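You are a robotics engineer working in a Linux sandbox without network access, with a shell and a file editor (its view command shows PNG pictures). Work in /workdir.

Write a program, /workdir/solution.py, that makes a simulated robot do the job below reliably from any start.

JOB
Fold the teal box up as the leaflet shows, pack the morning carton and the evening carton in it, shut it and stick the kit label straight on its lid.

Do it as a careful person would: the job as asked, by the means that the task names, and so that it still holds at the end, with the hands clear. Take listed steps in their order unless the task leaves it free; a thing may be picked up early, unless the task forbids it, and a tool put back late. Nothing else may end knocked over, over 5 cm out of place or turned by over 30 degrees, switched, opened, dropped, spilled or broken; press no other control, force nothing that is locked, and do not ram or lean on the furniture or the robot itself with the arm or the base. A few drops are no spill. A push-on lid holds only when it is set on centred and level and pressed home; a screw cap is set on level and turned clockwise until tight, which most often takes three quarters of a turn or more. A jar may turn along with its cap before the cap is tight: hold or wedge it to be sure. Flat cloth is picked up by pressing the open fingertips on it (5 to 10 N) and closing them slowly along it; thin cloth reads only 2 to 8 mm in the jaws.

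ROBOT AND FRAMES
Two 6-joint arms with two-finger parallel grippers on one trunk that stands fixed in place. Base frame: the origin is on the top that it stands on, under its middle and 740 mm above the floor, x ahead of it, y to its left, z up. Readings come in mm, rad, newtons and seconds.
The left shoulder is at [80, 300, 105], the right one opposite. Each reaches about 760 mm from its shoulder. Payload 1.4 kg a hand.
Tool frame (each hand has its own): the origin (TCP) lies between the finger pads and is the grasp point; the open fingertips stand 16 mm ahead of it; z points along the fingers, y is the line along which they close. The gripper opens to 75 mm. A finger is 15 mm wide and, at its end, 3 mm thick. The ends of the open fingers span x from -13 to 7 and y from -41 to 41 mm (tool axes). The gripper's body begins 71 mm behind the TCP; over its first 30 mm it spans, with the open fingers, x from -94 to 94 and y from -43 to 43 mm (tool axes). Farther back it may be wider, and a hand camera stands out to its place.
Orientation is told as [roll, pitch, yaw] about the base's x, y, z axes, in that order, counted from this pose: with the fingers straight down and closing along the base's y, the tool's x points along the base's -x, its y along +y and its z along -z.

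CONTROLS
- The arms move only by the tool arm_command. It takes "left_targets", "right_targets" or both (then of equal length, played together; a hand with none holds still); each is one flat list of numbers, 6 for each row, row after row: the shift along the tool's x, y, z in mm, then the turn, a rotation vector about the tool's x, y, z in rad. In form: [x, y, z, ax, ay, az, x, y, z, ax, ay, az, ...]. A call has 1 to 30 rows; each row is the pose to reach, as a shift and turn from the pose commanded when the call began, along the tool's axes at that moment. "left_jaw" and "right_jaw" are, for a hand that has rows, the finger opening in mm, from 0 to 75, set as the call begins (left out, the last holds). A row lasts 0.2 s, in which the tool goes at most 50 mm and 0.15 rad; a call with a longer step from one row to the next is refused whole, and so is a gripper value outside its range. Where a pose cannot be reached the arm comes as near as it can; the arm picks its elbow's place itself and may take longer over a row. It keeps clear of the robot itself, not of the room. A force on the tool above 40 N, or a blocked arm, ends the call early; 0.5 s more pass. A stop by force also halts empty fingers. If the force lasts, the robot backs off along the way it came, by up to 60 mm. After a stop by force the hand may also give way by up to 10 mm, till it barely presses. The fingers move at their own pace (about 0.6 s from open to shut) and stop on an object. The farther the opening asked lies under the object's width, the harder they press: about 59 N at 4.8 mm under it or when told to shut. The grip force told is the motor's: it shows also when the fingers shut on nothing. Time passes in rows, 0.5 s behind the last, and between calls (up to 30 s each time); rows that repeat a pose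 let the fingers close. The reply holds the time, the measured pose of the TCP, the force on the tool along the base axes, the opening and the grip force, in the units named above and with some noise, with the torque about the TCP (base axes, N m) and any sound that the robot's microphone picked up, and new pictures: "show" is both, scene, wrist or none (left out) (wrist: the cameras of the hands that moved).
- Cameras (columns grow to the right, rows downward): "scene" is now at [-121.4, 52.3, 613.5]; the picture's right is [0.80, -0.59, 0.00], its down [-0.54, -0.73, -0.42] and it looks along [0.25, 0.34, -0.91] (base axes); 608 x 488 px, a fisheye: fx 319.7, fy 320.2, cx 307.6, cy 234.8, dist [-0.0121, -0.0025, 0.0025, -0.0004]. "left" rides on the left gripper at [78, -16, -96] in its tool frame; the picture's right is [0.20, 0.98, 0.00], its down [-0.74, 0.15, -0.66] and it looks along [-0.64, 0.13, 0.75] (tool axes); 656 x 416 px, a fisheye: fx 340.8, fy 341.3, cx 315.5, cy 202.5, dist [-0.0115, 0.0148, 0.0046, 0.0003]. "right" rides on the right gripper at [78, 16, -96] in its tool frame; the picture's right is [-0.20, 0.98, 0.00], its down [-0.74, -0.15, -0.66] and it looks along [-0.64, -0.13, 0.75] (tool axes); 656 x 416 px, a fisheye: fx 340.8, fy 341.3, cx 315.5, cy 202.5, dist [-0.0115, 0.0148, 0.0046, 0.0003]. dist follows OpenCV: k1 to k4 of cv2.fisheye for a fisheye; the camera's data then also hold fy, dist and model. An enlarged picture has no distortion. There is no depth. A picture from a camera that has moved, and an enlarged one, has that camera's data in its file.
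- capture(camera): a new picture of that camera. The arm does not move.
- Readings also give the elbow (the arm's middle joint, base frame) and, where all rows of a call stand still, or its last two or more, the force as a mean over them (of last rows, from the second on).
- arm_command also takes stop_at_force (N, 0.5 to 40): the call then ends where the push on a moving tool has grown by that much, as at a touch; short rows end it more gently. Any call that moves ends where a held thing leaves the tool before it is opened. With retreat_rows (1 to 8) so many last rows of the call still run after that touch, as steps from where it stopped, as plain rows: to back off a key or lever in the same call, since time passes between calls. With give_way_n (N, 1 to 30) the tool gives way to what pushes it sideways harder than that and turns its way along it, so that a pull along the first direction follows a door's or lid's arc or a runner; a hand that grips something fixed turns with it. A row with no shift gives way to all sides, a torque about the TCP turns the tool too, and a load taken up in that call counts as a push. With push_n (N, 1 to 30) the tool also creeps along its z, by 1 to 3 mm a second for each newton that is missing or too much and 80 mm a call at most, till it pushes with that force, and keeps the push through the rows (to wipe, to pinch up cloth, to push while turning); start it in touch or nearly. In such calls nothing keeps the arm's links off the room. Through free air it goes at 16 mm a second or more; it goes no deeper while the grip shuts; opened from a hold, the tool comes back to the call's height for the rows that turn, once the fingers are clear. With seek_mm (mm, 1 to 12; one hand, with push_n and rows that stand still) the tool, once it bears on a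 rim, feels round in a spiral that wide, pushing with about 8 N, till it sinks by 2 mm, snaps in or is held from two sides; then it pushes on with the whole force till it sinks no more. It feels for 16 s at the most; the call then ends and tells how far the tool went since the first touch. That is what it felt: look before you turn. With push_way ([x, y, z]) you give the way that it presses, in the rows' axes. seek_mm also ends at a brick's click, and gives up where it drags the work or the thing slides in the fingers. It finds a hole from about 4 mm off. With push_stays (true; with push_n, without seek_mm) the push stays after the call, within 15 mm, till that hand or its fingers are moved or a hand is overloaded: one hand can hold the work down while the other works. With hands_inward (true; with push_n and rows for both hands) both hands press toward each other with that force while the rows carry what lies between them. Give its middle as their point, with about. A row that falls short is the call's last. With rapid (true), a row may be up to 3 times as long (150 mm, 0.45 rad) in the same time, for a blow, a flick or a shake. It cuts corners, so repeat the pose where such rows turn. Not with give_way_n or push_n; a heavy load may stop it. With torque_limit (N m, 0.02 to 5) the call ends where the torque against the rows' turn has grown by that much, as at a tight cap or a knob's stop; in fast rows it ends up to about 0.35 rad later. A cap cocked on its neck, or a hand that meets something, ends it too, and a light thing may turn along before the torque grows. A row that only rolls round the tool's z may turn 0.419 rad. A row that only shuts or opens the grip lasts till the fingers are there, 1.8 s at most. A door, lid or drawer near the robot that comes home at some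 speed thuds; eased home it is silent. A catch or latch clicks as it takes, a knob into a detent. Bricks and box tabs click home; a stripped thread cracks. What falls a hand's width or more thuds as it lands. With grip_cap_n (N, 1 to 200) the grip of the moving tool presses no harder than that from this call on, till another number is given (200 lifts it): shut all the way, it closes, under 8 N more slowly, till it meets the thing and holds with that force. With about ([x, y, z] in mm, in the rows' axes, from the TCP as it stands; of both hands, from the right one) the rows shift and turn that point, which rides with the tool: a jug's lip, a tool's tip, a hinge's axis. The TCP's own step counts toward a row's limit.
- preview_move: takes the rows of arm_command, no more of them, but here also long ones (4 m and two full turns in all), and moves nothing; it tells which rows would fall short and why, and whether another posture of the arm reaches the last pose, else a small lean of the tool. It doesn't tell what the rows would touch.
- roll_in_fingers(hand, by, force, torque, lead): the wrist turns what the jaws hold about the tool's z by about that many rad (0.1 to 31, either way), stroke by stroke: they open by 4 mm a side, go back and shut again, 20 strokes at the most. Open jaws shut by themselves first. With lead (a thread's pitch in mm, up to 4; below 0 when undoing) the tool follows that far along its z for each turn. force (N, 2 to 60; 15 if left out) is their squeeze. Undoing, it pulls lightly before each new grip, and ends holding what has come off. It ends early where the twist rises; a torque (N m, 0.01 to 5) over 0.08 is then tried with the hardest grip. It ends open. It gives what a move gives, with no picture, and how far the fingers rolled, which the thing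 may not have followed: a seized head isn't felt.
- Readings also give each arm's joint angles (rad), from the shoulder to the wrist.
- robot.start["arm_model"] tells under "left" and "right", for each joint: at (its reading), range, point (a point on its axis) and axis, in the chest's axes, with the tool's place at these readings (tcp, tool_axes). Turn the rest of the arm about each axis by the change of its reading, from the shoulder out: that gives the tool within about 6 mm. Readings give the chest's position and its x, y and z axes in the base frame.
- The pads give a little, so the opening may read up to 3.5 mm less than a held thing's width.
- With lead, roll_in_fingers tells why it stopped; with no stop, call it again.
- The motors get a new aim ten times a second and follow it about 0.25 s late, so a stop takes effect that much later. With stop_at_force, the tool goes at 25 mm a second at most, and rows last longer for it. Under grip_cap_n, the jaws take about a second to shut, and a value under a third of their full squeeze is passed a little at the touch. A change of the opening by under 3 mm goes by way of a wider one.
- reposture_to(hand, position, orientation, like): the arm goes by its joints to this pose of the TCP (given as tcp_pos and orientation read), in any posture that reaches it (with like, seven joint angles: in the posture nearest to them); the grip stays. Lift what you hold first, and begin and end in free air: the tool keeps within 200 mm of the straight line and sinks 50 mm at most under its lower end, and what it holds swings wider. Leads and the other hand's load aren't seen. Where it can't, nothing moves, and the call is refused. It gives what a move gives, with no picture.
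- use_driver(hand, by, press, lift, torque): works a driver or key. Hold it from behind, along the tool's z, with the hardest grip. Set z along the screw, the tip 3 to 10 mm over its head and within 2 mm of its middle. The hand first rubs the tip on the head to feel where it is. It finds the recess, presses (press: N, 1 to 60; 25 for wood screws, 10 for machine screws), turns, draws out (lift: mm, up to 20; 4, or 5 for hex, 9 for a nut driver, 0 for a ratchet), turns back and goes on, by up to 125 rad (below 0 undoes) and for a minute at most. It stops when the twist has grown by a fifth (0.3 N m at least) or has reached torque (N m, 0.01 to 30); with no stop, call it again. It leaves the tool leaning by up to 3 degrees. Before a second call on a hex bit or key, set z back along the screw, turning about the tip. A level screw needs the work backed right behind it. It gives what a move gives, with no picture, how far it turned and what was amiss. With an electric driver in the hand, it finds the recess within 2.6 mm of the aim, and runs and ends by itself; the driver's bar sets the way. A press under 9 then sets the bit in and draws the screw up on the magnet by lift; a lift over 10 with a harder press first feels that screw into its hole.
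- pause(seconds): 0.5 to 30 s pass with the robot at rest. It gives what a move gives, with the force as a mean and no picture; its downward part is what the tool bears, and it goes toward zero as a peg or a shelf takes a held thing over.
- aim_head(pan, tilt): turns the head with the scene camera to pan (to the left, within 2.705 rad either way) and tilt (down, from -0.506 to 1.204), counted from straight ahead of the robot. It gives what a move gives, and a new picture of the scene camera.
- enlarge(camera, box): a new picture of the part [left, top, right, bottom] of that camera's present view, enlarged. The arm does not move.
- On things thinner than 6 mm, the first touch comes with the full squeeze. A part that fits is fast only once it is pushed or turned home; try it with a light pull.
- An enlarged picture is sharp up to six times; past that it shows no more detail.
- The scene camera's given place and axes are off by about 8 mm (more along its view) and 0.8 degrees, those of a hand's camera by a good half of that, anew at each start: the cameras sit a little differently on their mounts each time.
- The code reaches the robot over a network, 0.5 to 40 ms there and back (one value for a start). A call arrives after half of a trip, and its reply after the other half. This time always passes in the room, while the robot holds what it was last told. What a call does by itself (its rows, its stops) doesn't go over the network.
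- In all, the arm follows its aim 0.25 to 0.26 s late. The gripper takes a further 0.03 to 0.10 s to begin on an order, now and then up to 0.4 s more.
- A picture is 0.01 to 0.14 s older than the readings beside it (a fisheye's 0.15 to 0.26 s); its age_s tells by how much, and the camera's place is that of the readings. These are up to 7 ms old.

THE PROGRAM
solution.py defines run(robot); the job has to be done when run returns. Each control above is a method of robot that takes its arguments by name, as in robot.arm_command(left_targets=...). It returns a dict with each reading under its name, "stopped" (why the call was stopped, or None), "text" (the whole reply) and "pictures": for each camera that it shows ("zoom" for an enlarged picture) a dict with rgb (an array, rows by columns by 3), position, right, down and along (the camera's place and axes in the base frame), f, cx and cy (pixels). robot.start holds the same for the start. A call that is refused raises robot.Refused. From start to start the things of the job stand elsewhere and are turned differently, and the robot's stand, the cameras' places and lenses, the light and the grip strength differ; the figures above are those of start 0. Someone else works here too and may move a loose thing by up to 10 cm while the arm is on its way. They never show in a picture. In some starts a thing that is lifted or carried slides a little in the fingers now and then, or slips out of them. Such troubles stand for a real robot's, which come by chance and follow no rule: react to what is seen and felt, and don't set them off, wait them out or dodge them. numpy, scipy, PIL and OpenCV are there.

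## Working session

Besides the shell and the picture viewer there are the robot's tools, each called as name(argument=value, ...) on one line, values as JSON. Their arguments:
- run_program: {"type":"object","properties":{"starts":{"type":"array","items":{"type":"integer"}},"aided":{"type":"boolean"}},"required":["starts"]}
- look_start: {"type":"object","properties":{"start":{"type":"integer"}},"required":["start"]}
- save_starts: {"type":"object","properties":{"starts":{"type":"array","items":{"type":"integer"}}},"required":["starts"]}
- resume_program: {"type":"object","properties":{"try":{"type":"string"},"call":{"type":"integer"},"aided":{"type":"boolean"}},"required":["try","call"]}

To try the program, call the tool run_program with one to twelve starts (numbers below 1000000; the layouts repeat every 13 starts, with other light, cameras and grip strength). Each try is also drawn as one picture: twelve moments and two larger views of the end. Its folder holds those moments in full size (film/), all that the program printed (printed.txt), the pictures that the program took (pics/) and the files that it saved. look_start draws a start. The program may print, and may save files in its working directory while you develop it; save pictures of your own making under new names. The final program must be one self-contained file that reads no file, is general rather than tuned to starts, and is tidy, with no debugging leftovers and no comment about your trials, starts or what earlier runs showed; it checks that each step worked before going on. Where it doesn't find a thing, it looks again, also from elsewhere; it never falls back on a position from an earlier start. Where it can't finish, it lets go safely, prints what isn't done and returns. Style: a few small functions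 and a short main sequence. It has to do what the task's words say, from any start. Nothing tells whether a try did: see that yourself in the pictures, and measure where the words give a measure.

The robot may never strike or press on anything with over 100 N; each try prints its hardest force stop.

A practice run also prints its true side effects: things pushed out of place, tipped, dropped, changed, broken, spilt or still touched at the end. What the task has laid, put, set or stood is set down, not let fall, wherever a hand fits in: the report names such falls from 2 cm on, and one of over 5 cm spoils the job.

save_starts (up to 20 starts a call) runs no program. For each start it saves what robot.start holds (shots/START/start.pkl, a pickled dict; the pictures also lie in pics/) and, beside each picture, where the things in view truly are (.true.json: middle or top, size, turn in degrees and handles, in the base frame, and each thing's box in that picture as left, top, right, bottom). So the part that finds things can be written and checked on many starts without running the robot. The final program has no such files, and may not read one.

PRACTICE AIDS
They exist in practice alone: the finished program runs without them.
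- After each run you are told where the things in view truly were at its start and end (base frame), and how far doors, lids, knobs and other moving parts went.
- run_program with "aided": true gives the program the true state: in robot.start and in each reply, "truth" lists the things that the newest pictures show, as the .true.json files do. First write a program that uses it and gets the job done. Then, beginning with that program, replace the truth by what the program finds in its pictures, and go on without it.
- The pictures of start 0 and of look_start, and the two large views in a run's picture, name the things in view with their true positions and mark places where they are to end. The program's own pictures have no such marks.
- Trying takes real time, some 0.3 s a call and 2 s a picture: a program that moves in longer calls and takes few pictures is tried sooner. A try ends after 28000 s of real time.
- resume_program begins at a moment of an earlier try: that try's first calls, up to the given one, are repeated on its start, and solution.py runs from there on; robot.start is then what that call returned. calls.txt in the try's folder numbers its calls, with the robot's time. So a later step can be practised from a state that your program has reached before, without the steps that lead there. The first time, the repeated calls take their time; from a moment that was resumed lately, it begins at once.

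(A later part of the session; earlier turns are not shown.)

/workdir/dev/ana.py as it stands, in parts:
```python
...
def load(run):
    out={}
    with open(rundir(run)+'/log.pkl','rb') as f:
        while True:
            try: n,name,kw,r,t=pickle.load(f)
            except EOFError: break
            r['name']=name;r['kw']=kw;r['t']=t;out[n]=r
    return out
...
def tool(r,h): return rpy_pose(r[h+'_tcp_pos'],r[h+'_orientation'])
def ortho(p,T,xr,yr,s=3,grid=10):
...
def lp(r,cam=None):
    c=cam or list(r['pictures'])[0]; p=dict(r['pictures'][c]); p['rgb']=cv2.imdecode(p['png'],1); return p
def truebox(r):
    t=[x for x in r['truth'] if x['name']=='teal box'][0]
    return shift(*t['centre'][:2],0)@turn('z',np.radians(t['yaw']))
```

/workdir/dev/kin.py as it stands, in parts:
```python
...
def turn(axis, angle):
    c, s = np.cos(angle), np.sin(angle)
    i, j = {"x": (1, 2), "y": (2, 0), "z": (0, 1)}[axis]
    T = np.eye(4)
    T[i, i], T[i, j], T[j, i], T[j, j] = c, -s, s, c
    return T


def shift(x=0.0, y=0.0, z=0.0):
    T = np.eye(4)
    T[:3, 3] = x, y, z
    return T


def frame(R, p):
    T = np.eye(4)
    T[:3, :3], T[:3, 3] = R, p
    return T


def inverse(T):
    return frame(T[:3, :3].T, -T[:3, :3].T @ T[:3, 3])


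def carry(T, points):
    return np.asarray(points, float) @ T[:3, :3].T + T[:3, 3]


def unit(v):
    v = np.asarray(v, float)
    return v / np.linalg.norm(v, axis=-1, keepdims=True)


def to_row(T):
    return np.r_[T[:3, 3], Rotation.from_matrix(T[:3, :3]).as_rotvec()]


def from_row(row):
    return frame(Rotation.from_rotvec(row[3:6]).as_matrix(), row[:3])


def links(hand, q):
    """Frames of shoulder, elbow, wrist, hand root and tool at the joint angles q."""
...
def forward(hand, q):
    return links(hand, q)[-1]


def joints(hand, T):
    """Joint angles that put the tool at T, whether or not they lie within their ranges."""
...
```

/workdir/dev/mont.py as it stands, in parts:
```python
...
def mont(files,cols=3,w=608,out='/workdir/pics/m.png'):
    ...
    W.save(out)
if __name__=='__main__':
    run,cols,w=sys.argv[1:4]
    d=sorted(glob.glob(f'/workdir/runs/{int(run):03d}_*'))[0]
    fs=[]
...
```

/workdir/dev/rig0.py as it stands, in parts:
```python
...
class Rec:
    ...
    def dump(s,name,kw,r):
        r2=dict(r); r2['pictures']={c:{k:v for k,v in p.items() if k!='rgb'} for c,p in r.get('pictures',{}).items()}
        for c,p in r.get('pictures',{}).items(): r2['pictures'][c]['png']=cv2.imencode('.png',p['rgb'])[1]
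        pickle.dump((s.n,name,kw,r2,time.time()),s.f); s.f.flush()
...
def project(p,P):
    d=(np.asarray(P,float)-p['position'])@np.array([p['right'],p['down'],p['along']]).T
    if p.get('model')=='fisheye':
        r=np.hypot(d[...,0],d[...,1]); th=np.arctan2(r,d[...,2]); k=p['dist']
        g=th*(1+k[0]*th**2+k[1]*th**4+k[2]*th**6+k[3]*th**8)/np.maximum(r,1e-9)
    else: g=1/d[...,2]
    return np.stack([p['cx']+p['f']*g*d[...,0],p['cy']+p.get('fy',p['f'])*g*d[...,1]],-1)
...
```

```bash
cd /workdir/dev; sed -i 's|^def rundir.*|def rundir(run):\n    a=str(run).split("_"); return sorted(glob.glob(f"/workdir/runs/{int(a[0]):03d}_"+(f"start{a[1]}" if len(a)>1 else "*")))[0]|' ana.py; sed -i "s|    d=sorted(glob.glob(f'/workdir/runs/{int(run):03d}_\*'))\[0\]|    from ana import rundir; d=rundir(run)|" mont.py; python3 -c "
from ana import *
for r in ('5_10','5_23'):
    L=load(r); print(L[0]['t'],L[max(L)]['t']-L[0]['t'])
"; grep -n "" ../runs/005_start10/out.txt | sed -n '47,72p;82,88p;130,200p' | cut -d: -f2- | grep -v "^right_\|^chest"
```

```text
1797946894.540707 316.0273733139038
1797946888.8900688 309.1641261577606
[54] left cmd [262. -20.  40.] err [-1.6  1.   2.7] dq [  0. -16.  14.  -5.  -7.  -4.] F [-4.2, 6.2, -2.1] 74.8 
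[55] left cmd [262. -20.  40.] err [-0.4  0.1  1.8] dq [-2. -9.  5. -4. -7. -4.] F [-3.1, 3.9, -1.0] 0.0 
[56] left cmd [262. -20.  37.] err [-0.7 -0.3  4.5] dq [ -2. -11.  -4.   7.  -7.  -4.] F [-0.9, 2.4, 0.2] 0.0 
[57] left cmd [262. -20.  34.] err [-0.3 -0.7  7. ] dq [  0. -11. -10.  15.  -7.  -4.] F [-0.9, 1.5, 1.7] 0.0 
[58] left cmd [262. -20.  31.] err [ 0.2 -0.7  5.6] dq [ -2. -13.  -3.   6.  -7.  -4.] F [-2.4, 3.2, -0.4] 0.0 
[59] left cmd [262. -20.  28.] err [ 0.3 -1.3  6.1] dq [ -2. -15.  -4.   4.  -7.  -4.] F [-1.5, 2.7, 0.9] 0.0 
[60] left cmd [262. -20.  25.] err [ 1.  -1.3  6.1] dq [ -3. -13.  -3.   2.  -7.  -4.] F [0.6, 1.0, 1.4] 0.0 
[61] left cmd [262. -20.  22.] err [ 0.2 -1.6  6.6] dq [  0. -14.  -4.   5.  -7.  -4.] F [0.1, 0.3, 1.6] 0.0 
[62] left cmd [262. -20.  19.] err [ 0.3 -2.   6.2] dq [  0. -12.  -8.   6.  -7.  -4.] F [-0.3, 0.0, 1.1] 0.0 
[63] left cmd [262. -20.  16.] err [ 0.3 -1.7  7.2] dq [  0. -14.  -7.   8.  -7.  -4.] F [0.1, -0.9, 2.3] 0.0 
[64] left cmd [262. -20.  13.] err [-0.8 -2.2 10.5] dq [  2. -18. -14.  18.  -7.  -2.] F [2.1, -4.2, 5.1] 0.0 
[65] left cmd [262. -20.  10.] err [ 0.2 -1.8 13.1] dq [  0. -21. -21.  28.  -7.  -4.] F [1.5, -3.4, 7.0] 0.0 
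[66] left cmd [262. -20.   7.] err [ 0.  -1.9 16. ] dq [  0. -28. -23.  34.  -7.  -2.] F [3.8, -4.0, 9.0] 0.0 
[67] left cmd [262. -20.   4.] err [ 0.1 -1.8 18.8] dq [  0. -31. -28.  40.  -7.  -2.] F [2.0, -3.9, 10.4] 0.0 
[68] left cmd [262. -20.  44.] err [-2.1  2.  -5. ] dq [  0.   3.  19. -11.  -7.  -4.] F [-2.2, 2.4, -1.3] 0.0 
[69] left cmd [262. -20. -16.] err [-1.9  2.  40.8] dq [  0. -57. -73. 131.  -7.  -4.] F [-0.5, 0.9, -0.6] 0.0 stopped in row 2 (left hand): the force on the tool changed by as much as was asked; the commanded pose now lies on the row's line, as far along as the tool got
[69] clock: 69.5
left_tcp_pos: [260.1, -18.0, 24.8]
left_orientation: [-0.007, 0.0, -1.002]
left_force: [-0.5, 0.9, -0.6]
left_wrist_torque: [0.08, 0.04, -0.01]
left_gripper_width: 0.0
left_gripper_force: 40.3
left_joint angles: [1.007, 0.62, 0.0, 1.41, 1.112, 1.564, 0.003]
left_elbow: [152.5, 155.5, 320.3]
head pan, tilt: [-0.049, 1.1]
stopped in row 2 (left hand): the force on the tool changed by as much as was asked; the commanded pose now lies on the row's line, as far along as the tool got
[70] left cmd [262. -20. -16.] err [-1.5  1.9 40.7] dq [ -2. -57. -73. 129.  -5.  -4.] F [-1.7, 1.0, 0.1] 0.0 
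[71] left cmd [262. -20.  34.] err [-1.   1.  30.4] dq [  -2.   -4. -111.  132.   -5.   -5.] F [0.5, -0.2, -2.0] 0.0 
[72] left cmd [323.19 381.28 222.29] err [2.61 1.42 1.11] dq [ -0.  10. -12.  -2.   6.   7.] F [2.4, -1.1, 2.7] 0.0 
[73] right cmd [211.44 -93.38  50.88] err [4.96 0.28 3.22] dq [ -3. -10.  -9.  -4.   7.  -6.] F [2.1, -0.6, 1.9] 75.1 
[115] right cmd [185.3  -13.42  76.96] err [-0.2   0.92 -1.46] dq [ -4.  14. -11.   8.  -5.  11.] F [2.5, 3.2, 0.8] 75.2 
[116] right cmd [185.3  -13.42  76.96] err [-0.2   1.02 -1.56] dq [ -4.  14. -11.   6.  -5.  11.] F [1.4, 3.4, 1.0] 75.2 
[117] right cmd [ 230. -100.   60.] err [-2.1 -0.4 -0.7] dq [ 5. -7. 11. -4. -2. -5.] F [-2.0, -1.5, -0.9] 75.2 
[118] right cmd [ 250. -100.   60.] err [-1.8 -0.2 -0.3] dq [ 4. -9. 12. -9.  0.  2.] F [-3.9, -3.0, -2.1] 75.2 
[119] right cmd [ 252. -100.   60.] err [-1.8  0.3  0.5] dq [  4. -10.   8.  -5.   0.   4.] F [-3.4, -2.1, -0.3] 75.2 
[120] right cmd [ 254. -100.   60.] err [-2.3  0.3  0.4] dq [  6. -10.   9.  -4.   0.   6.] F [-4.5, -2.3, -1.8] 75.2 
[121] right cmd [ 252. -100.   60.] err [-0.4  0.7  0.6] dq [ 4. -5.  3. -5.  0.  4.] F [-0.5, 0.0, -0.8] 75.2 
[122] right cmd [ 250. -100.   60.] err [1.2 1.1 0.6] dq [-1. -1. -2. -4.  0. -1.] F [-0.6, 0.2, 0.0] 75.2 
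[123] right cmd [ 248. -100.   60.] err [2.6 1.6 0.8] dq [-2.  3. -8. -2.  0. -6.] F [1.3, 1.1, 0.3] 75.2 
[124] right cmd [ 246. -100.   60.] err [ 3.2  0.7 -0.2] dq [ -5.   8.  -8.  -1.   0. -10.] F [1.8, 1.4, 0.4] 75.2 
[125] right cmd [ 244. -100.   60.] err [ 2.6  0.2 -1.7] dq [ -5.  13.  -7.  -0.   0. -10.] F [2.7, 1.9, -0.4] 75.2 
[126] right cmd [ 242. -100.   60.] err [ 1.7 -0.2 -1.8] dq [ -4.  12.  -6.   1.   0. -10.] F [2.6, 0.8, -0.4] 75.2 
[127] right cmd [ 230. -100.   60.] err [ 2.3 -0.7 -1.5] dq [ -7.  13.  -7.   4.   0. -12.] F [3.5, 2.2, -0.1] 75.2 
[128] right cmd [230. -80.  60.] err [ 0.1 -3.4  0.7] dq [ -7. -11.  13.  -2.  -2. -11.] F [-1.8, -2.8, -1.9] 75.2 
[129] right cmd [230. -78.  60.] err [-0.2 -3.5 -0.7] dq [ -6.  -9.  14.  -3.  -2. -13.] F [-1.6, -2.7, -1.2] 75.2 
[130] right cmd [230. -76.  60.] err [ 0.4 -3.   0.3] dq [ -5. -11.  11.  -4.  -2. -12.] F [-2.3, -2.5, -0.3] 75.2 
[131] right cmd [230. -78.  60.] err [ 0.9 -1.4  0.4] dq [-6. -5.  4. -3. -2. -9.] F [-0.3, 0.4, 0.5] 75.2 
[132] right cmd [230. -80.  60.] err [0.8 0.6 0.4] dq [ 0.  1. -3. -2. -2. -5.] F [0.1, 0.7, -0.2] 75.2 
[133] right cmd [230. -82.  60.] err [1.6 2.1 0.4] dq [  1.   6. -11.  -0.  -2.  -1.] F [1.2, 1.4, 0.0] 75.2 
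[134] right cmd [230. -84.  60.] err [-0.1  1.4 -1.7] dq [ 3. 10. -6.  1. -2.  1.] F [2.1, 3.0, 0.3] 75.2 
[135] right cmd [230. -86.  60.] err [ 0.1  2.6 -1.3] dq [  5.  14. -11.   2.  -2.   3.] F [1.4, 3.0, -0.2] 75.2 
[136] right cmd [230. -88.  60.] err [ 0.3  2.8 -0.8] dq [  5.  13. -13.   4.  -2.   3.] F [0.8, 3.5, 0.5] 75.2 
[137] right cmd [ 230. -100.   60.] err [-1.1  0.9 -1.2] dq [ 5. 11. -5.  6.  0.  3.] F [1.7, 4.8, 0.4] 75.2 
[138] right cmd [ 230. -100.   80.] err [-3.1 -2.1 -5.7] dq [ 3.  9. 17. -7.  0.  3.] F [-1.8, -1.1, -2.7] 75.2 
[139] right cmd [ 230. -100.   82.] err [-3.  -1.6 -5.8] dq [ 3.  8. 18. -8.  0.  3.] F [-0.7, 0.1, -1.6] 75.2 
[140] right cmd [ 230. -100.   84.] err [-2.7 -1.6 -6.1] dq [ 3. 10. 16. -8.  0.  3.] F [-0.8, 0.8, -1.6] 75.2 
[141] right cmd [ 230. -100.   82.] err [-2.7 -1.1 -4.2] dq [ 3.  8.  9. -1.  0.  3.] F [0.2, 0.4, -1.4] 75.2 
[142] right cmd [ 230. -100.   80.] err [-2.  -1.1 -2.5] dq [3. 7. 3. 4. 0. 2.] F [1.0, 0.8, -0.4] 75.2 
[143] right cmd [ 230. -100.   78.] err [-1.5  0.1 -0.7] dq [ 3.  6. -2.  5.  0.  3.] F [1.4, 1.4, 0.1] 75.2 
[144] right cmd [ 230. -100.   76.] err [-0.4  1.   0.8] dq [ 3.  4. -8.  6.  0.  2.] F [1.4, 2.7, 1.4] 75.2 
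[145] right cmd [ 230. -100.   74.] err [-1.1  0.3 -0.1] dq [ 3.  3. -2.  5.  0.  3.] F [1.1, 2.0, 1.0] 75.2 
[146] right cmd [ 230. -100.   72.] err [-0.1  1.2  1.2] dq [ 3.  1. -7.  5.  0.  3.] F [-0.5, 1.4, 2.1] 75.2 
[147] right cmd [ 230. -100.   60.] err [-0.7  0.7  2.8] dq [ 3. -8. -2.  4.  0.  3.] F [-0.6, 1.8, 1.8] 75.2 
[148] right cmd [262. -20.  40.] err [ 0.4 -2.   2.3] dq [ -4. -17.  14.  -8.  -2. -10.] F [-3.5, -5.2, -2.7] 75.2 
[149] right cmd [262. -20.  40.] err [ 0.3 -1.3  1.1] dq [ -3. -10.   9.  -5.   0.  -4.] F [-0.9, -3.3, 0.0] 0.2 
[150] right cmd [262. -20.  37.] err [ 0.6 -0.9  3.3] dq [ -3. -10.   1.   5.   0.  -4.] F [-0.4, -1.5, -0.3] 0.2 
[151] right cmd [262. -20.  34.] err [ 2.3 -0.1  4.7] dq [ -6. -10.  -7.   7.  -2.  -4.] F [-2.1, -2.6, 1.0] 0.2 
[152] right cmd [262. -20.  31.] err [2.3 1.1 5.6] dq [ -4.  -9. -10.   6.  -2.  -4.] F [0.8, 0.2, 1.1] 0.2 
[153] right cmd [262. -20.  28.] err [1.6 0.4 5.3] dq [ -3. -12.  -5.   5.  -2.  -4.] F [-0.2, 0.0, 1.6] 0.2 
[154] right cmd [262. -20.  25.] err [1.4 0.9 5.9] dq [ -3. -13.  -7.   7.  -2.  -3.] F [0.8, 0.2, 2.4] 0.2 
[155] right cmd [262. -20.  22.] err [1.2 1.  5.2] dq [ -3. -10.  -8.   8.  -2.  -3.] F [-0.3, -0.3, 1.4] 0.2 
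[156] right cmd [262. -20.  19.] err [1.6 1.6 5. ] dq [ -1. -10.  -8.   4.  -2.  -3.] F [0.7, 0.3, 1.6] 0.2 
[157] right cmd [262. -20.  16.] err [1.5 0.8 4.8] dq [-3. -9. -8.  8. -2. -3.] F [0.1, 0.0, 1.4] 0.2 
[158] right cmd [262. -20.  13.] err [1.4 1.4 7.4] dq [ -1. -13. -15.  15.  -2.  -3.] F [0.7, -0.2, 3.7] 0.2 
[159] right cmd [262. -20.  10.] err [ 1.9  1.1 10.2] dq [ -3. -14. -22.  26.  -2.  -3.] F [0.7, -0.4, 5.4] 0.2 
[160] right cmd [262. -20.   7.] err [ 1.5  1.4 13.2] dq [ -1. -20. -29.  36.  -2.  -3.] F [1.7, 1.6, 6.7] 0.2 
[161] right cmd [262. -20.   4.] err [ 1.4  1.4 16. ] dq [ -1. -24. -33.  45.  -2.  -3.] F [2.6, 2.3, 8.8] 0.2 
[162] right cmd [262. -20.  44.] err [-0.7 -2.5 -7.2] dq [-3. 19.  6.  1. -2. -4.] F [0.4, -0.2, -2.3] 0.2 
[163] right cmd [262. -20. -16.] err [ 0.4 -0.1 37.2] dq [ -1. -54. -75. 127.   0.  -3.] F [0.3, -1.1, 0.3] 0.2 stopped in row 2 (right hand): the force on the tool changed by as much as was asked; the commanded pose now lies on the row's line, as far along as the tool got
[163] 
[164] right cmd [262. -20. -16.] err [ 0.4 -0.2 37.2] dq [ -1. -54. -75. 127.   0.  -3.] F [-0.4, -0.8, -1.2] 0.2 
[165] right cmd [262. -20.  34.] err [ 0.5 -0.7 27.1] dq [ -3.  -4. -98. 122.   0.  -4.] F [2.6, 1.2, -1.8] 0.2 
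[166] right cmd [ 323.19 -381.28  222.29] err [ 2.11 -1.12  1.11] dq [ 2.  7. -6. -4.  4. -5.] F [3.5, 0.8, 3.6] 0.2 
```

```bash
cd /workdir/dev; cat > g1.py <<'EOF'
from ana import *
from scipy.optimize import least_squares
import collections
# average local part positions over all starts
acc=collections.defaultdict(list)
for s in range(13):
    things={}
    for c in ['scene','left','right']:
        for x in json.load(open(f'../shots/{s}/pics/000_{c}.true.json'))['things']: things[x['name']]=x
    b=things['teal box']; B=shift(*b['centre'][:2],0)@turn('z',np.radians(b['yaw']))
    for n,x in things.items():
        if 'pivot' in x:
            v=np.abs(np.r_[carry(inverse(B),x['pivot'])[:2],carry(inverse(B),x['centre'])[:2]]); acc[n.replace('left ','').replace('right ','')].append(v)
for n,v in acc.items(): print(n,len(v),np.mean(v,0).round(1))
L=load('5_10');B=truebox(L[0])
im=ortho(lp(L[4]),B@shift(z=3),(-230,230),(-130,290),2,10)
im2=ortho(lp(L[6]),B@shift(z=3),(0,230),(-120,120),4,10)
mont([im,im2],2,920)
EOF
python3 g1.py
```

```text
teal box front ear 21 [ 84.9  81.6 107.4  79.5]
teal box front wall 10 [ 0.4 51.5  0.5 80.7]
teal box outer wall 21 [ 88.2   0.4 118.    0.5]
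teal box wall top 19 [147.3   0.5 150.9   0.6]
teal box inner wall 18 [154.1   0.6 182.9   0.6]
teal box back ear 14 [ 84.9  81.7 107.4  79.6]
teal box back wall 10 [ 0.3 51.4  0.3 81.1]
teal box lid wing 8 [ 76.6 158.8  98.1 160.8]
teal box lid 5 [  0.4 110.5   0.6 160.1]
teal box tuck flap 3 [  0.7 210.1   1.2 236.3]
```

View /workdir/pics/m.png

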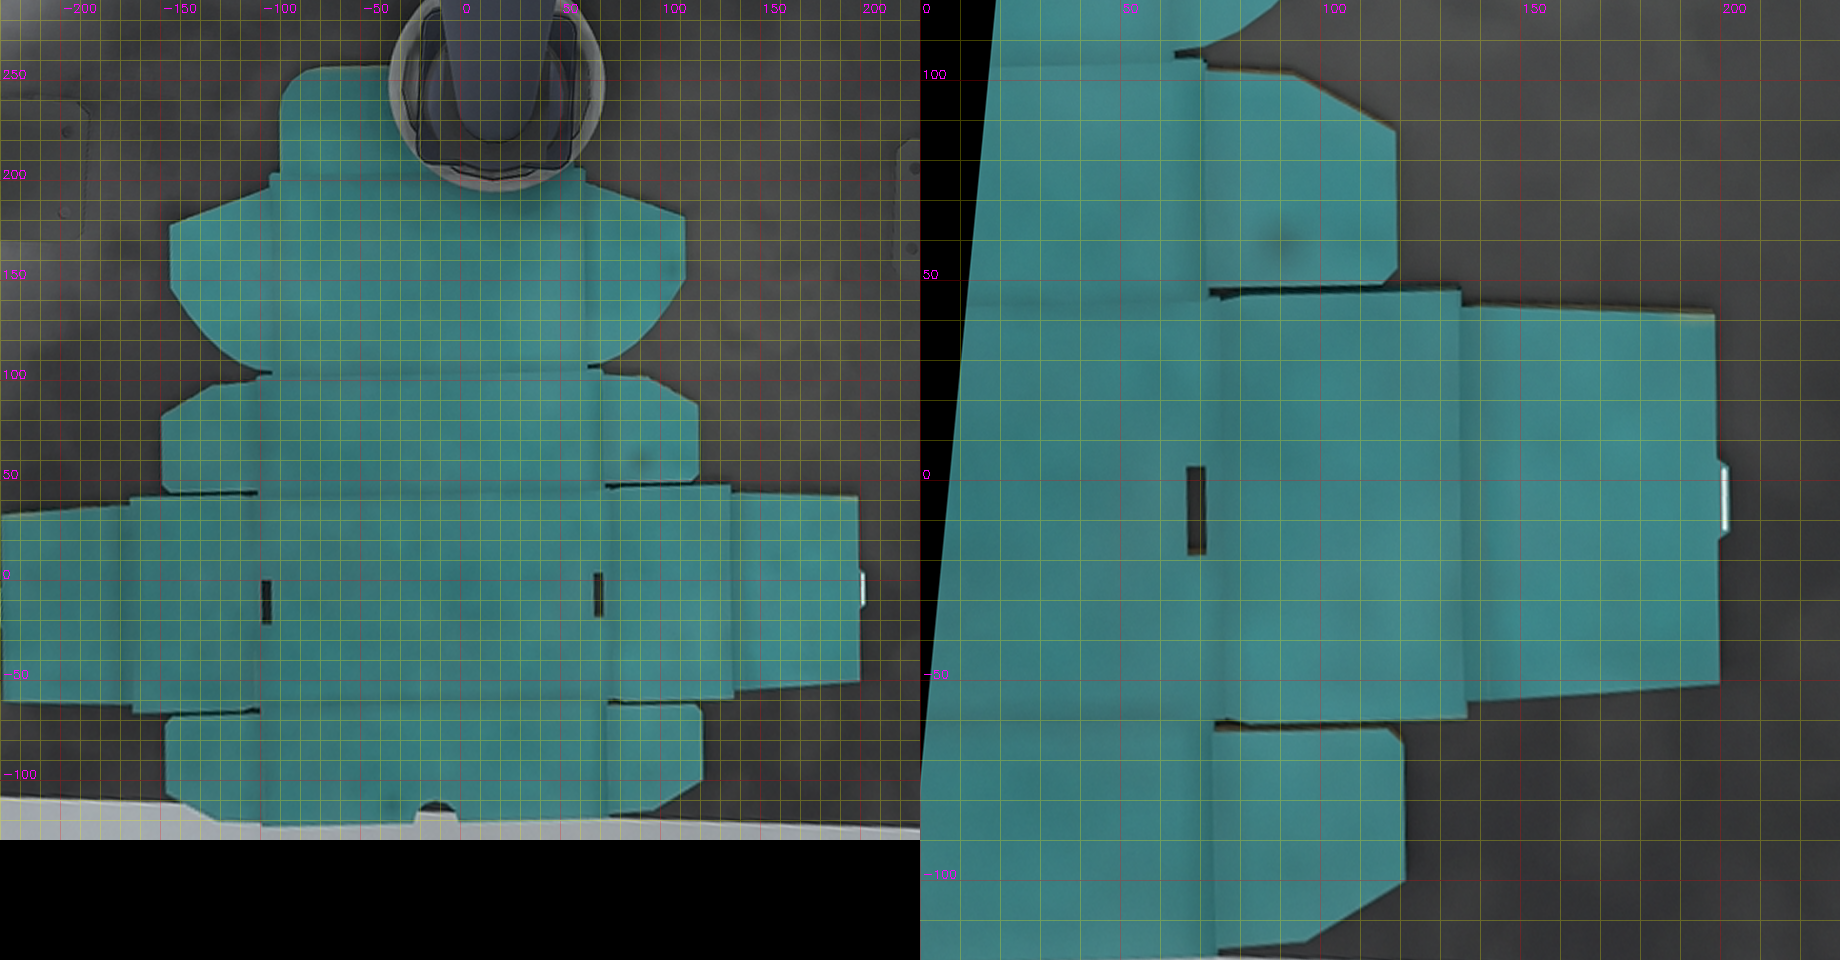

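```bash
cd /workdir/dev; cat > g2.py <<'EOF'
from ana import *
from scipy.optimize import least_squares
from scipy.ndimage import map_coordinates
np.set_printoptions(precision=2,suppress=True,linewidth=170)
# right half, counter-clockwise; None breaks the line
HALF=[(10,-110.3),(85,-110.3),None,(85,-108),(107,-107),(131,-92),(131,-58.5),None,(133,-53),(147.5,-53),None,(147.5,-49),(210.5,-45.5),(210.5,-11),None,(210.5,11),(210.5,45.5),(147.5,49),None,(147.5,53),(133,53),None,(131,58.5),(131,92),(107,107),(90,108),None,(92,117),(102,124),(111,133),(120,144),(127,155),(127,186),(78,203),None,(73,212),(73,243),(71.5,250.5),(67,257),(60.5,261.5),(53,263),(0,263)]
def samples(H,step=5):
    P=[];N=[];I=[]
    for i in range(len(H)-1):
        if H[i] is None or H[i+1] is None: continue
        a,b=np.array(H[i],float),np.array(H[i+1],float);l=np.linalg.norm(b-a);n=max(1,int(l/step));d=(b-a)/l
        for t in (np.arange(n)+.5)/n:
            for s in (1,-1): P.append(np.r_[(a+t*(b-a))*[s,1],3]);N.append([d[1]*s,-d[0],0]);I.append((i,t,s))
    return np.array(P),np.array(N),np.array(I)
def chroma(rgb):
    f=rgb.astype(np.float32); return np.minimum(f[...,1],f[...,2]+10)-f[...,0]
def campose(p): return frame(Rotation.from_matrix(np.array([p['right'],p['down'],p['along']]).T).as_matrix(),p['position'])
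def withpose(p,C): return dict(p,position=C[:3,3],right=C[:3,0],down=C[:3,1],along=C[:3,2])
def edges(p,c,P,N,reach):
    uv=project(p,P);t=unit(project(p,P+np.cross(N,[0,0,1])*.5)-uv);n=np.c_[t[:,1],-t[:,0]];n*=np.sign(((project(p,P+N*.5)-uv)*n).sum(1))[:,None]
    s=np.arange(-reach-3,reach+3.01,.5);xy=uv[:,None]+s[None,:,None]*n[:,None]
    v=map_coordinates(c,[xy[...,1],xy[...,0]],order=1,cval=np.nan)
    level=np.percentile(c[c>25],50) if (c>25).any() else 50
    d=np.nan_to_num(v[:,:-8]-v[:,8:],nan=-99)-.002*level*np.abs(s[4:-4]);k=d.argmax(1);i=np.arange(len(P))
    k=np.clip(k,2,len(s)-11)
    w=v[i[:,None],k[:,None]+np.arange(-2,11)];g=np.clip(-np.diff(w,axis=1),0,None)**2
    pos=s[k]-.75+.5*(g*np.arange(12)).sum(1)/(g.sum(1)+1e-9)
    ok=(w[:,0]-w[:,-1]>.5*level)&np.isfinite(pos)
    return (uv+np.nan_to_num(pos)[:,None]*n),n,ok
def coarse(p,c,B,FILL):
    m=ortho(dict(p,rgb=np.dstack([(c>.5*np.percentile(c[c>25],50)).astype(np.float32)]*3)),B@shift(z=3),(-300,300),(-220,380),.5,0)[...,0]
    best=(-9e9,)
    for a in np.radians(np.arange(-8,8.1,2)):
        t=np.zeros((240,240),np.float32);q=carry(turn('z',a),FILL);cv2.fillPoly(t,[np.round(np.c_[q[:,0]+240,320-q[:,1]]/2).astype(np.int32)],1)
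        t=t-cv2.GaussianBlur(t,(0,0),5)
        r=cv2.matchTemplate(m,t,cv2.TM_CCORR);_,v,_,l=cv2.minMaxLoc(r)
        if v>best[0]: best=(v,shift((l[0]-30)*2,(30-l[1])*2)@turn('z',a))
    return B@inverse(best[1])@inverse(B)@campose(p)
def fill(H):
    h=np.array([x for x in H if x is not None]);return np.c_[np.r_[h,h[::-1]*[-1,1]],np.zeros(2*len(h))]
def fit(p,B,H):
    P,N,I=samples(H);P=carry(B,P);N=N@B[:3,:3].T;c=cv2.GaussianBlur(chroma(p['rgb']),(0,0),.7);C=coarse(p,c,B,fill(H))
    for reach in (20,14,8,4,3):
        uv,n,ok=edges(withpose(p,C),c,P,N,reach)
        f=lambda x:np.r_[((project(withpose(p,C@from_row(x)),P[ok])-uv[ok])*n[ok]).sum(1),x[:3]*.05,x[3:]*10]
        r=least_squares(f,np.zeros(6),loss='cauchy',f_scale=reach/6,x_scale=[1,1,1,.004,.004,.004]);C=C@from_row(r.x)
    q=withpose(p,C);res=((uv-project(q,P))*n).sum(1);gain=((project(q,P+N*.5)-project(q,P))*n).sum(1)*2
    return C,dict(P=P,uv=uv,n=n,ok=ok&(abs(res)<2.5),res=res,gain=gain,I=I)
if __name__=='__main__':
    R=[]
    for run in ('5_10','5_23'):
        L=load(run);B=truebox(L[0])
        for k,r in L.items():
            if k and r['pictures'] and 'scene' not in r['pictures']:
                p=lp(r);C,e=fit(p,B,HALF);cam=list(r['pictures'])[0]
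                R.append(dict(run=run,k=k,cam=cam,C=C,e=e,p={a:b for a,b in p.items() if a not in('rgb','png')},r={a:b for a,b in r.items() if a!='pictures'}))
                if k<20 or 74<k<84: print(run,k,cam,e['ok'].sum(),np.median(abs(e['res'][e['ok']])).round(2),C[:3,3]-p['position'],np.degrees(to_row(C@inverse(campose(p)))[3:]))
    pickle.dump(R,open('fits5.pkl','wb'))
    I=R[0]['e']['I']
    for i in np.unique(I[:,0]).astype(int):
        o=[]
        for cams in (('zoom',),('left','right')):
            t=np.concatenate([I[(I[:,0]==i)&x['e']['ok'],1] for x in R if x['cam'] in cams]);d=np.concatenate([(x['e']['res']/x['e']['gain'])[(I[:,0]==i)&x['e']['ok']] for x in R if x['cam'] in cams])
            o+=[np.median(d[t<=.5]),np.median(d[t>=.5])]
        print(HALF[i],HALF[i+1],np.array(o))
EOF
time python3 g2.py
```

```text
5_10 4 zoom 232 0.19 [-2.97  5.73 -9.28] [ 1.05  0.06 -0.67]
5_10 5 zoom 87 0.16 [ 3.74 14.27  0.71] [ 0.67  0.9  -0.96]
5_10 6 zoom 87 0.17 [4.18 4.54 3.55] [ 0.93  1.07 -0.6 ]
5_10 7 zoom 64 0.11 [ -8.79  10.33 -20.58] [ 0.78 -0.79 -0.85]
5_10 8 zoom 48 0.43 [ 16.43 -10.51  10.08] [ 2.64  2.23 -0.33]
5_10 9 zoom 48 0.22 [ -8.94  27.17 -13.  ] [-0.56 -0.52 -1.57]
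5_10 11 left 140 0.23 [-14.5  -10.53  -2.92] [-0.04 -2.62  1.24]
5_10 13 left 144 0.2 [-17.89  -8.56  -5.58] [-0.29 -2.69  1.67]
5_10 15 left 101 0.13 [-17.89   3.74  -6.59] [-1.24 -2.14  1.58]
5_10 17 left 129 0.26 [-6.32  7.03  0.86] [-1.11 -2.1   1.35]
5_10 19 left 125 0.17 [-8.84  7.27 -2.55] [ 1.16 -2.15  0.9 ]
5_10 76 right 89 0.17 [-5.38 -4.5  -4.4 ] [-1.25 -0.6  -0.97]
5_10 78 right 112 0.23 [-2.14  6.63 -9.1 ] [-0.91 -1.26 -0.96]
5_10 80 right 95 0.1 [-4.66  3.68 -6.45] [-1.14 -1.08 -0.97]
5_10 82 right 107 0.24 [-3.39  9.16 -3.55] [-1.4  -1.13 -0.55]
5_23 4 zoom 232 0.24 [-2.47  1.92  5.03] [ 0.54 -0.31 -0.08]
5_23 5 zoom 86 0.19 [ 6.23 10.07 17.18] [ 0.23  0.75 -0.39]
5_23 6 zoom 87 0.17 [ 6.79  1.58 19.16] [ 0.37  0.86 -0.03]
5_23 7 zoom 62 0.08 [-9.45  7.91 -8.33] [ 0.2  -1.32 -0.35]
5_23 8 zoom 58 0.32 [10.56 -6.33 19.43] [1.32 1.21 0.37]
5_23 9 zoom 48 0.24 [-9.61 23.95  0.71] [-1.07 -0.98 -1.02]
5_23 11 left 125 0.26 [-12.26  -3.34  -6.54] [ 0.06 -2.75  1.18]
5_23 13 left 140 0.19 [-11.08  -3.17  -7.84] [-0.28 -2.92  1.71]
5_23 15 left 99 0.15 [-9.63  0.19 -7.02] [-1.18 -2.32  1.68]
5_23 17 left 120 0.26 [-3.32 -1.43 -1.7 ] [-1.16 -2.21  1.31]
5_23 19 left 123 0.15 [-2.3   2.47 -7.17] [ 1.2  -2.26  0.91]
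5_23 76 right 86 0.18 [ 5.48 -3.04 -0.63] [-1.28 -0.51 -1.25]
5_23 78 right 117 0.17 [ 2.95 -3.   -3.17] [-0.64 -1.16 -1.12]
5_23 80 right 96 0.09 [ 4.   -3.16 -1.98] [-1.   -0.95 -1.15]
5_23 82 right 110 0.21 [-2.2  -1.97 -4.74] [-1.41 -1.14 -0.87]
(10, -110.3) (85, -110.3) [ 0.04 -0.08 -0.04 -0.1 ]
(85, -108) (107, -107) [-0.05 -0.16 -0.15 -0.17]
(107, -107) (131, -92) [-0.21  0.29  0.04  0.48]
(131, -92) (131, -58.5) [0.06 0.06 0.71 0.77]
(133, -53) (147.5, -53) [-0.08 -0.12 -0.11 -0.28]
(147.5, -49) (210.5, -45.5) [ 0.03  0.25 -0.09  0.17]
(210.5, -45.5) (210.5, -11) [-0.05  0.01 -0.03 -0.03]
(210.5, 11) (210.5, 45.5) [ 0.02  0.06 -0.14 -0.16]
(210.5, 45.5) (147.5, 49) [ 0.07  0.07 -0.02  0.05]
(147.5, 53) (133, 53) [ 0.05  0.16 -0.1  -0.03]
(131, 58.5) (131, 92) [0.04 0.13 0.78 0.73]
(131, 92) (107, 107) [ 0.13 -0.21  0.37  0.02]
(107, 107) (90, 108) [-0.15 -0.03 -0.21 -0.16]
(92, 117) (102, 124) [-0.11 -0.08  0.11  0.16]
(102, 124) (111, 133) [-0.08 -0.06  0.1   0.18]
(111, 133) (120, 144) [-0.09 -0.14  0.03 -0.06]
(120, 144) (127, 155) [-0.32 -0.19 -0.24 -0.14]
(127, 155) (127, 186) [-0.08  0.02 -0.06 -0.14]
(127, 186) (78, 203) [-0.15  0.18 -0.2   0.05]
(73, 212) (73, 243) [-0.29 -0.15 -0.32 -0.09]
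(73, 243) (71.5, 250.5) [-0.4  -0.4  -0.57 -0.57]
(71.5, 250.5) (67, 257) [-0.71 -0.71 -0.96 -0.96]
(67, 257) (60.5, 261.5) [-0.76 -0.76 -1.05 -1.05]
(60.5, 261.5) (53, 263) [-0.83 -0.83 -0.9  -0.9 ]
(53, 263) (0, 263) [-1.72 -1.59 -0.72 -0.3 ]
real	0m8.456s
user	0m8.383s
sys	0m0.223s
```

```bash
cd /workdir/dev; sed -i 's/(73,212),(73,243),(71.5,250.5),(67,257),(60.5,261.5),(53,263),(0,263)/(72.8,212),(72.8,242.5),(71.2,250),(66.8,256.4),(60.4,260.7),(52.8,262.3),(0,262.3)/; s/(131,-92)/(131.1,-92.5)/; s/(131,92)/(131.1,92.5)/;s/(107,-107)/(107,-106.7)/;s/(107,107)/(107,106.7)/' g2.py; python3 g2.py >/dev/null; cat > g3.py <<'EOF'
from g2 import *
R=pickle.load(open('fits5.pkl','rb'))
def torques(h,q):
    # gravity torque from a rough mass model
    def U(q):
        s,e,w,r,t=links(h,q)
        return 9.81e-3*(1.5*carry(s,[0,0,132])[2]+1.0*carry(e,[122,0,54])[2]+.47*carry(w,[55,0,0])[2]+.4*carry(r,[5,0,0])[2]+.7*carry(t,[-40,0,-90])[2])
    return np.array([-(U(q+d)-U(q-d))/2e-4 for d in np.eye(6)*1e-4])
def info(x):
    e=x['e'];ok=e['ok'];f=lambda d:((project(withpose(x['p'],x['C']@from_row(d)),e['P'][ok])-e['uv'][ok])*e['n'][ok]).sum(1)
    J=np.array([(f(d)-f(-d))/2/abs(d).sum() for d in np.diag([.1]*3+[.0005]*3)]).T
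    return np.linalg.cholesky(J.T@J/ok.sum()).T
if __name__=='__main__':
  for run in ('5_10','5_23'):
    for h in SIDE:
        X=[x for x in R if x['run']==run and x['cam']==h and x['e']['ok'].sum()>60 and x['r'][h+'_tcp_pos'][2]>30 and np.median(abs(x['e']['res'][x['e']['ok']]))<.4]
        M=from_row(np.mean([to_row(inverse(tool(x['r'],h))@campose(x['p'])) for x in X],0))
        Q=[joints(h,campose(x['p'])@inverse(M)) for x in X];TQ=[torques(h,q) for q in Q];W=[info(x) for x in X]
        print(run,h,len(X),to_row(M).round(4).tolist(),'tq',np.mean(TQ,0),np.std(TQ,0))
        for name,sig in (('off+mount+base',[.03]*6+[0]*12+[4]*3+[.01]*3+[3]*3+[.01]*3),('+flex',[.03]*6+[.01,.01,.01,.03,.03,.03]+[0]*6+[4]*3+[.01]*3+[3]*3+[.01]*3),('+flex+play',[.03]*6+[.01,.01,.01,.03,.03,.03]+[.01]*6+[4]*3+[.01]*3+[.5,.5,.2,.001,.001,.006])):
            sig=np.array(sig)
            def errs(v):
                v=v*sig
                return np.array([to_row(inverse(x['C'])@shift(262,-20)@from_row(v[24:])@shift(-262,20)@forward(h,q+v[:6]+v[6:12]*t+v[12:18]*np.tanh(t/.05))@M@from_row(v[18:24])) for x,q,t in zip(X,Q,TQ)])
            f=lambda v:np.r_[np.concatenate([w@e for w,e in zip(W,errs(v))])/.15,v]
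            r=least_squares(f,np.zeros(30),loss='soft_l1');v=r.x*sig;E=errs(r.x)
            print(' ',name,'px rms',np.sqrt(np.mean([((w@e)**2).sum() for w,e in zip(W,E)])).round(2),'mm',np.median(abs(E[:,:3]),0),'mrad',np.median(abs(E[:,3:]),0)*1e3)
        print('   off',v[:6]*1e3,'\n   flex',v[6:12]*1e3,'\n   play',v[12:18]*1e3,'\n   mount',v[18:21],v[21:24]*1e3,'base',v[24:27],v[27:]*1e3)
EOF
time python3 g3.py
```

```text
5_10 left 23 [78.1255, -16.6569, -97.4098, -0.5994, -0.4894, 1.3044] tq [ 0.    7.32  5.28  0.19  0.11 -0.  ] [0.   2.2  0.3  0.33 0.17 0.01]
  off+mount+base px rms 0.95 mm [0.55 0.52 0.5 ] mrad [1.79 2.82 1.78]
  +flex px rms 0.8 mm [0.53 0.63 0.53] mrad [1.74 2.72 1.18]
  +flex+play px rms 0.79 mm [0.5  0.66 0.54] mrad [1.89 2.93 1.44]
   off [ 15.32  -4.71  17.3  -32.79   6.4   32.45] 
   flex [ 0.    1.57 -2.66 13.68 18.12  2.35] 
   play [-0.   -0.52  1.69  0.06  1.53  5.44] 
   mount [ -1.    -5.62 -10.54] [-3.4   3.57  1.07] base [-0.7   1.44 -0.01] [  1.5  -21.72   7.09]
5_10 right 23 [78.4455, 16.2713, -96.9808, -0.5141, -0.6328, 1.6903] tq [ 0.    6.88  5.21  0.13  0.05 -0.  ] [0.   1.33 0.22 0.24 0.15 0.01]
  off+mount+base px rms 0.86 mm [0.7  0.7  0.42] mrad [1.74 2.78 2.94]
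  +flex px rms 0.63 mm [0.97 0.6  0.43] mrad [2.04 3.36 1.67]
  +flex+play px rms 0.57 mm [0.93 0.62 0.26] mrad [2.53 3.04 1.51]
   off [-10.16  -9.01   1.5    9.23  13.24   6.99] 
   flex [-0.    1.38  0.55  7.53 22.37  2.8 ] 
   play [-0.   -0.96  0.17  2.13 -0.89  9.61] 
   mount [ 5.68 -2.08  4.7 ] [0.15 2.97 0.2 ] base [ 0.86  3.5  -0.01] [ -1.32 -14.31   2.74]
5_23 left 23 [78.0486, -16.8483, -97.7713, -0.5984, -0.4887, 1.3035] tq [ 0.    7.33  5.28  0.19  0.11 -0.  ] [0.   2.2  0.31 0.33 0.17 0.01]
  off+mount+base px rms 0.89 mm [0.59 0.45 0.46] mrad [2.04 2.74 2.16]
  +flex px rms 0.69 mm [0.51 0.54 0.59] mrad [2.3  3.08 1.73]
  +flex+play px rms 0.69 mm [0.42 0.47 0.49] mrad [1.87 3.6  1.31]
   off [ 14.94  -6.05  10.21 -34.63   6.86  31.18] 
   flex [-0.    1.68 -0.91 11.17 13.05  3.1 ] 
   play [ 0.   -0.66  1.08  0.62  1.11  7.98] 
   mount [ 4.62 -2.35 -4.93] [-3.97  7.37 -0.85] base [-0.6   1.35 -0.02] [  2.46 -23.25   5.  ]
5_23 right 22 [78.5741, 16.3707, -97.1315, -0.5148, -0.6317, 1.6907] tq [ 0.    7.02  5.21  0.11  0.04 -0.  ] [0.   1.2  0.23 0.24 0.13 0.01]
  off+mount+base px rms 0.83 mm [0.54 0.53 0.51] mrad [1.75 1.76 3.14]
  +flex px rms 0.64 mm [0.51 0.5  0.32] mrad [1.94 2.16 1.44]
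  +flex+play px rms 0.57 mm [0.54 0.52 0.27] mrad [2.26 2.01 1.21]
   off [-10.84 -13.09   5.84   4.53  15.02   6.59] 
   flex [-0.    1.28  0.76  7.85 16.51  2.55] 
   play [-0.   -1.35  0.64  2.29  0.22  6.11] 
   mount [-4.24 -2.77  0.49] [0.38 0.84 5.09] base [ 0.86  3.67 -0.  ] [ -3.43 -12.6    2.81]
real	0m18.978s
user	0m19.127s
sys	0m0.032s
```

```bash
cd /workdir/dev; cat > g4.py <<'EOF'
from g3 import *
def fk2(h,q,e):
    s=SIDE[h];E=[from_row(x) for x in e]
    return shift(60,300*s,64)@E[0]@turn('z',-s*q[0])@shift(20,0,41)@E[1]@turn('y',q[1])@shift(z=264)@E[2]@turn('y',q[2]-np.pi/2)@shift(245,0,60)@E[3]@turn('y',q[3])@shift(74)@E[4]@turn('z',s*(q[4]-np.pi/2))@shift(35)@E[5]@turn('x',-s*q[5])@shift(HAND-35,0,-CRANK)@turn('y',np.pi/2)
if __name__=='__main__':
  for h in SIDE:
    for run in ('5_10','5_23'):
        X=[x for x in R if x['run']==run and x['cam']==h and x['e']['ok'].sum()>60 and x['r'][h+'_tcp_pos'][2]>30 and np.median(abs(x['e']['res'][x['e']['ok']]))<.4]
        M=from_row(np.mean([to_row(inverse(tool(x['r'],h))@campose(x['p'])) for x in X],0))
        Q=[joints(h,campose(x['p'])@inverse(M)) for x in X];TQ=[torques(h,q) for q in Q];W=[info(x) for x in X]
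        print(run,h,len(X),np.std([to_row(inverse(tool(x['r'],h))@campose(x['p'])) for x in X],0)*[1,1,1,1e3,1e3,1e3])
        for name,sig in (('base',[.03]*6+[.01,.01,.01,.03,.03,.03]+[.01]*6+[4]*3+[.008]*3+[3,3,3,.02,.02,0]+[0]*30),('all',[.03]*6+[.01,.01,.01,.03,.03,.03]+[.01]*6+[4]*3+[.008]*3+[3,3,3,.02,.02,0]+[1,1,1,.01,0,.01]*3+[1,1,1,.01,.01,0,1,1,1,0,.01,.01])):
            sig=np.array(sig)
            def errs(v):
                v=v*sig
                return np.array([to_row(inverse(x['C'])@fk2(h,q+v[:6]+v[6:12]*t+v[12:18]*np.tanh(t/[.05,.05,.05,.05,.05,.003]),v[24:].reshape(6,6))@M@from_row(v[18:24])) for x,q,t in zip(X,Q,TQ)])
            f=lambda v:np.r_[np.concatenate([w@e for w,e in zip(W,errs(v))])/.15,v]
            r=least_squares(f,np.zeros(len(sig)),max_nfev=5);v=r.x*sig;E=errs(r.x)
            print(' ',name,'px rms',np.sqrt(np.mean([((w@e)**2).sum() for w,e in zip(W,E)])).round(2),'mm',np.median(abs(E[:,:3]),0),'mrad',np.median(abs(E[:,3:]),0)*1e3)
            if name=='base':print('   off',v[:6]*1e3,'flex',v[6:12]*1e3,'\n   play',v[12:18]*1e3,'mount',v[18:21],v[21:24]*1e3,'base',v[24:27],v[27:30]*1e3)
EOF
time python3 g4.py
```

```text
5_10 left 23 [0.57 0.4  0.24 0.89 0.78 0.76]
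  base px rms 0.76 mm [0.55 0.72 0.65] mrad [2.   3.04 1.73]
   off [  8.42  -6.6    9.28 -30.62   5.15  33.07] flex [-0.    1.57 -1.23  9.99 17.42  9.15] 
   play [-0.   -0.73  1.02  0.38  0.75  0.82] mount [ -1.15  -4.9  -10.91] [-2.33  4.28  1.84] base [-4.28 -0.   -4.98] [  3.34 -22.09   0.  ]
  all px rms 0.61 mm [0.5  0.3  0.36] mrad [1.43 2.97 1.04]
5_23 left 23 [0.63 0.46 0.33 0.7  1.08 0.89]
  base px rms 0.66 mm [0.48 0.76 0.53] mrad [2.13 2.9  1.81]
   off [  8.19  -8.61   6.05 -31.41   6.65  30.71] flex [-0.    1.7  -0.58  9.71  9.78  7.37] 
   play [-0.   -0.95  0.67  0.42  0.63  1.33] mount [ 4.86 -1.51 -5.23] [-3.14  6.41 -0.29] base [-4.52 -0.03 -5.32] [  5.41 -22.65   0.  ]
  all px rms 0.56 mm [0.74 0.41 0.42] mrad [1.87 3.69 1.41]
5_10 right 23 [0.22 0.38 0.19 0.78 1.19 0.8 ]
  base px rms 0.55 mm [0.78 0.59 0.32] mrad [3.09 2.69 1.36]
   off [ -6.41 -15.69   5.58   8.79  12.47   8.4 ] flex [-0.    1.75  0.62  6.64 21.85 10.43] 
   play [-0.   -1.74  0.62  1.94 -1.07  1.76] mount [ 5.74 -1.43  4.05] [ 0.19  3.17 -0.12] base [ 1.78  3.66 -3.48] [ -2.36 -14.95   0.  ]
  all px rms 0.46 mm [0.93 0.58 0.21] mrad [2.17 2.33 1.54]
5_23 right 22 [0.23 0.33 0.16 1.2  1.06 0.6 ]
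  base px rms 0.54 mm [0.54 0.55 0.25] mrad [2.41 2.03 1.45]
   off [ -6.97 -20.1   17.81   6.26  13.79   8.17] flex [ 0.    1.58 -1.15  8.21 14.95 19.99] 
   play [-0.   -2.23  1.98  2.15 -0.16  1.09] mount [-4.35 -1.85 -0.62] [0.13 1.48 4.82] base [ 2.05  4.22 -3.59] [ -5.35 -13.43   0.  ]
  all px rms 0.45 mm [0.51 0.51 0.29] mrad [2.16 1.5  1.  ]
real	0m10.519s
user	0m13.122s
sys	0m0.082s
```

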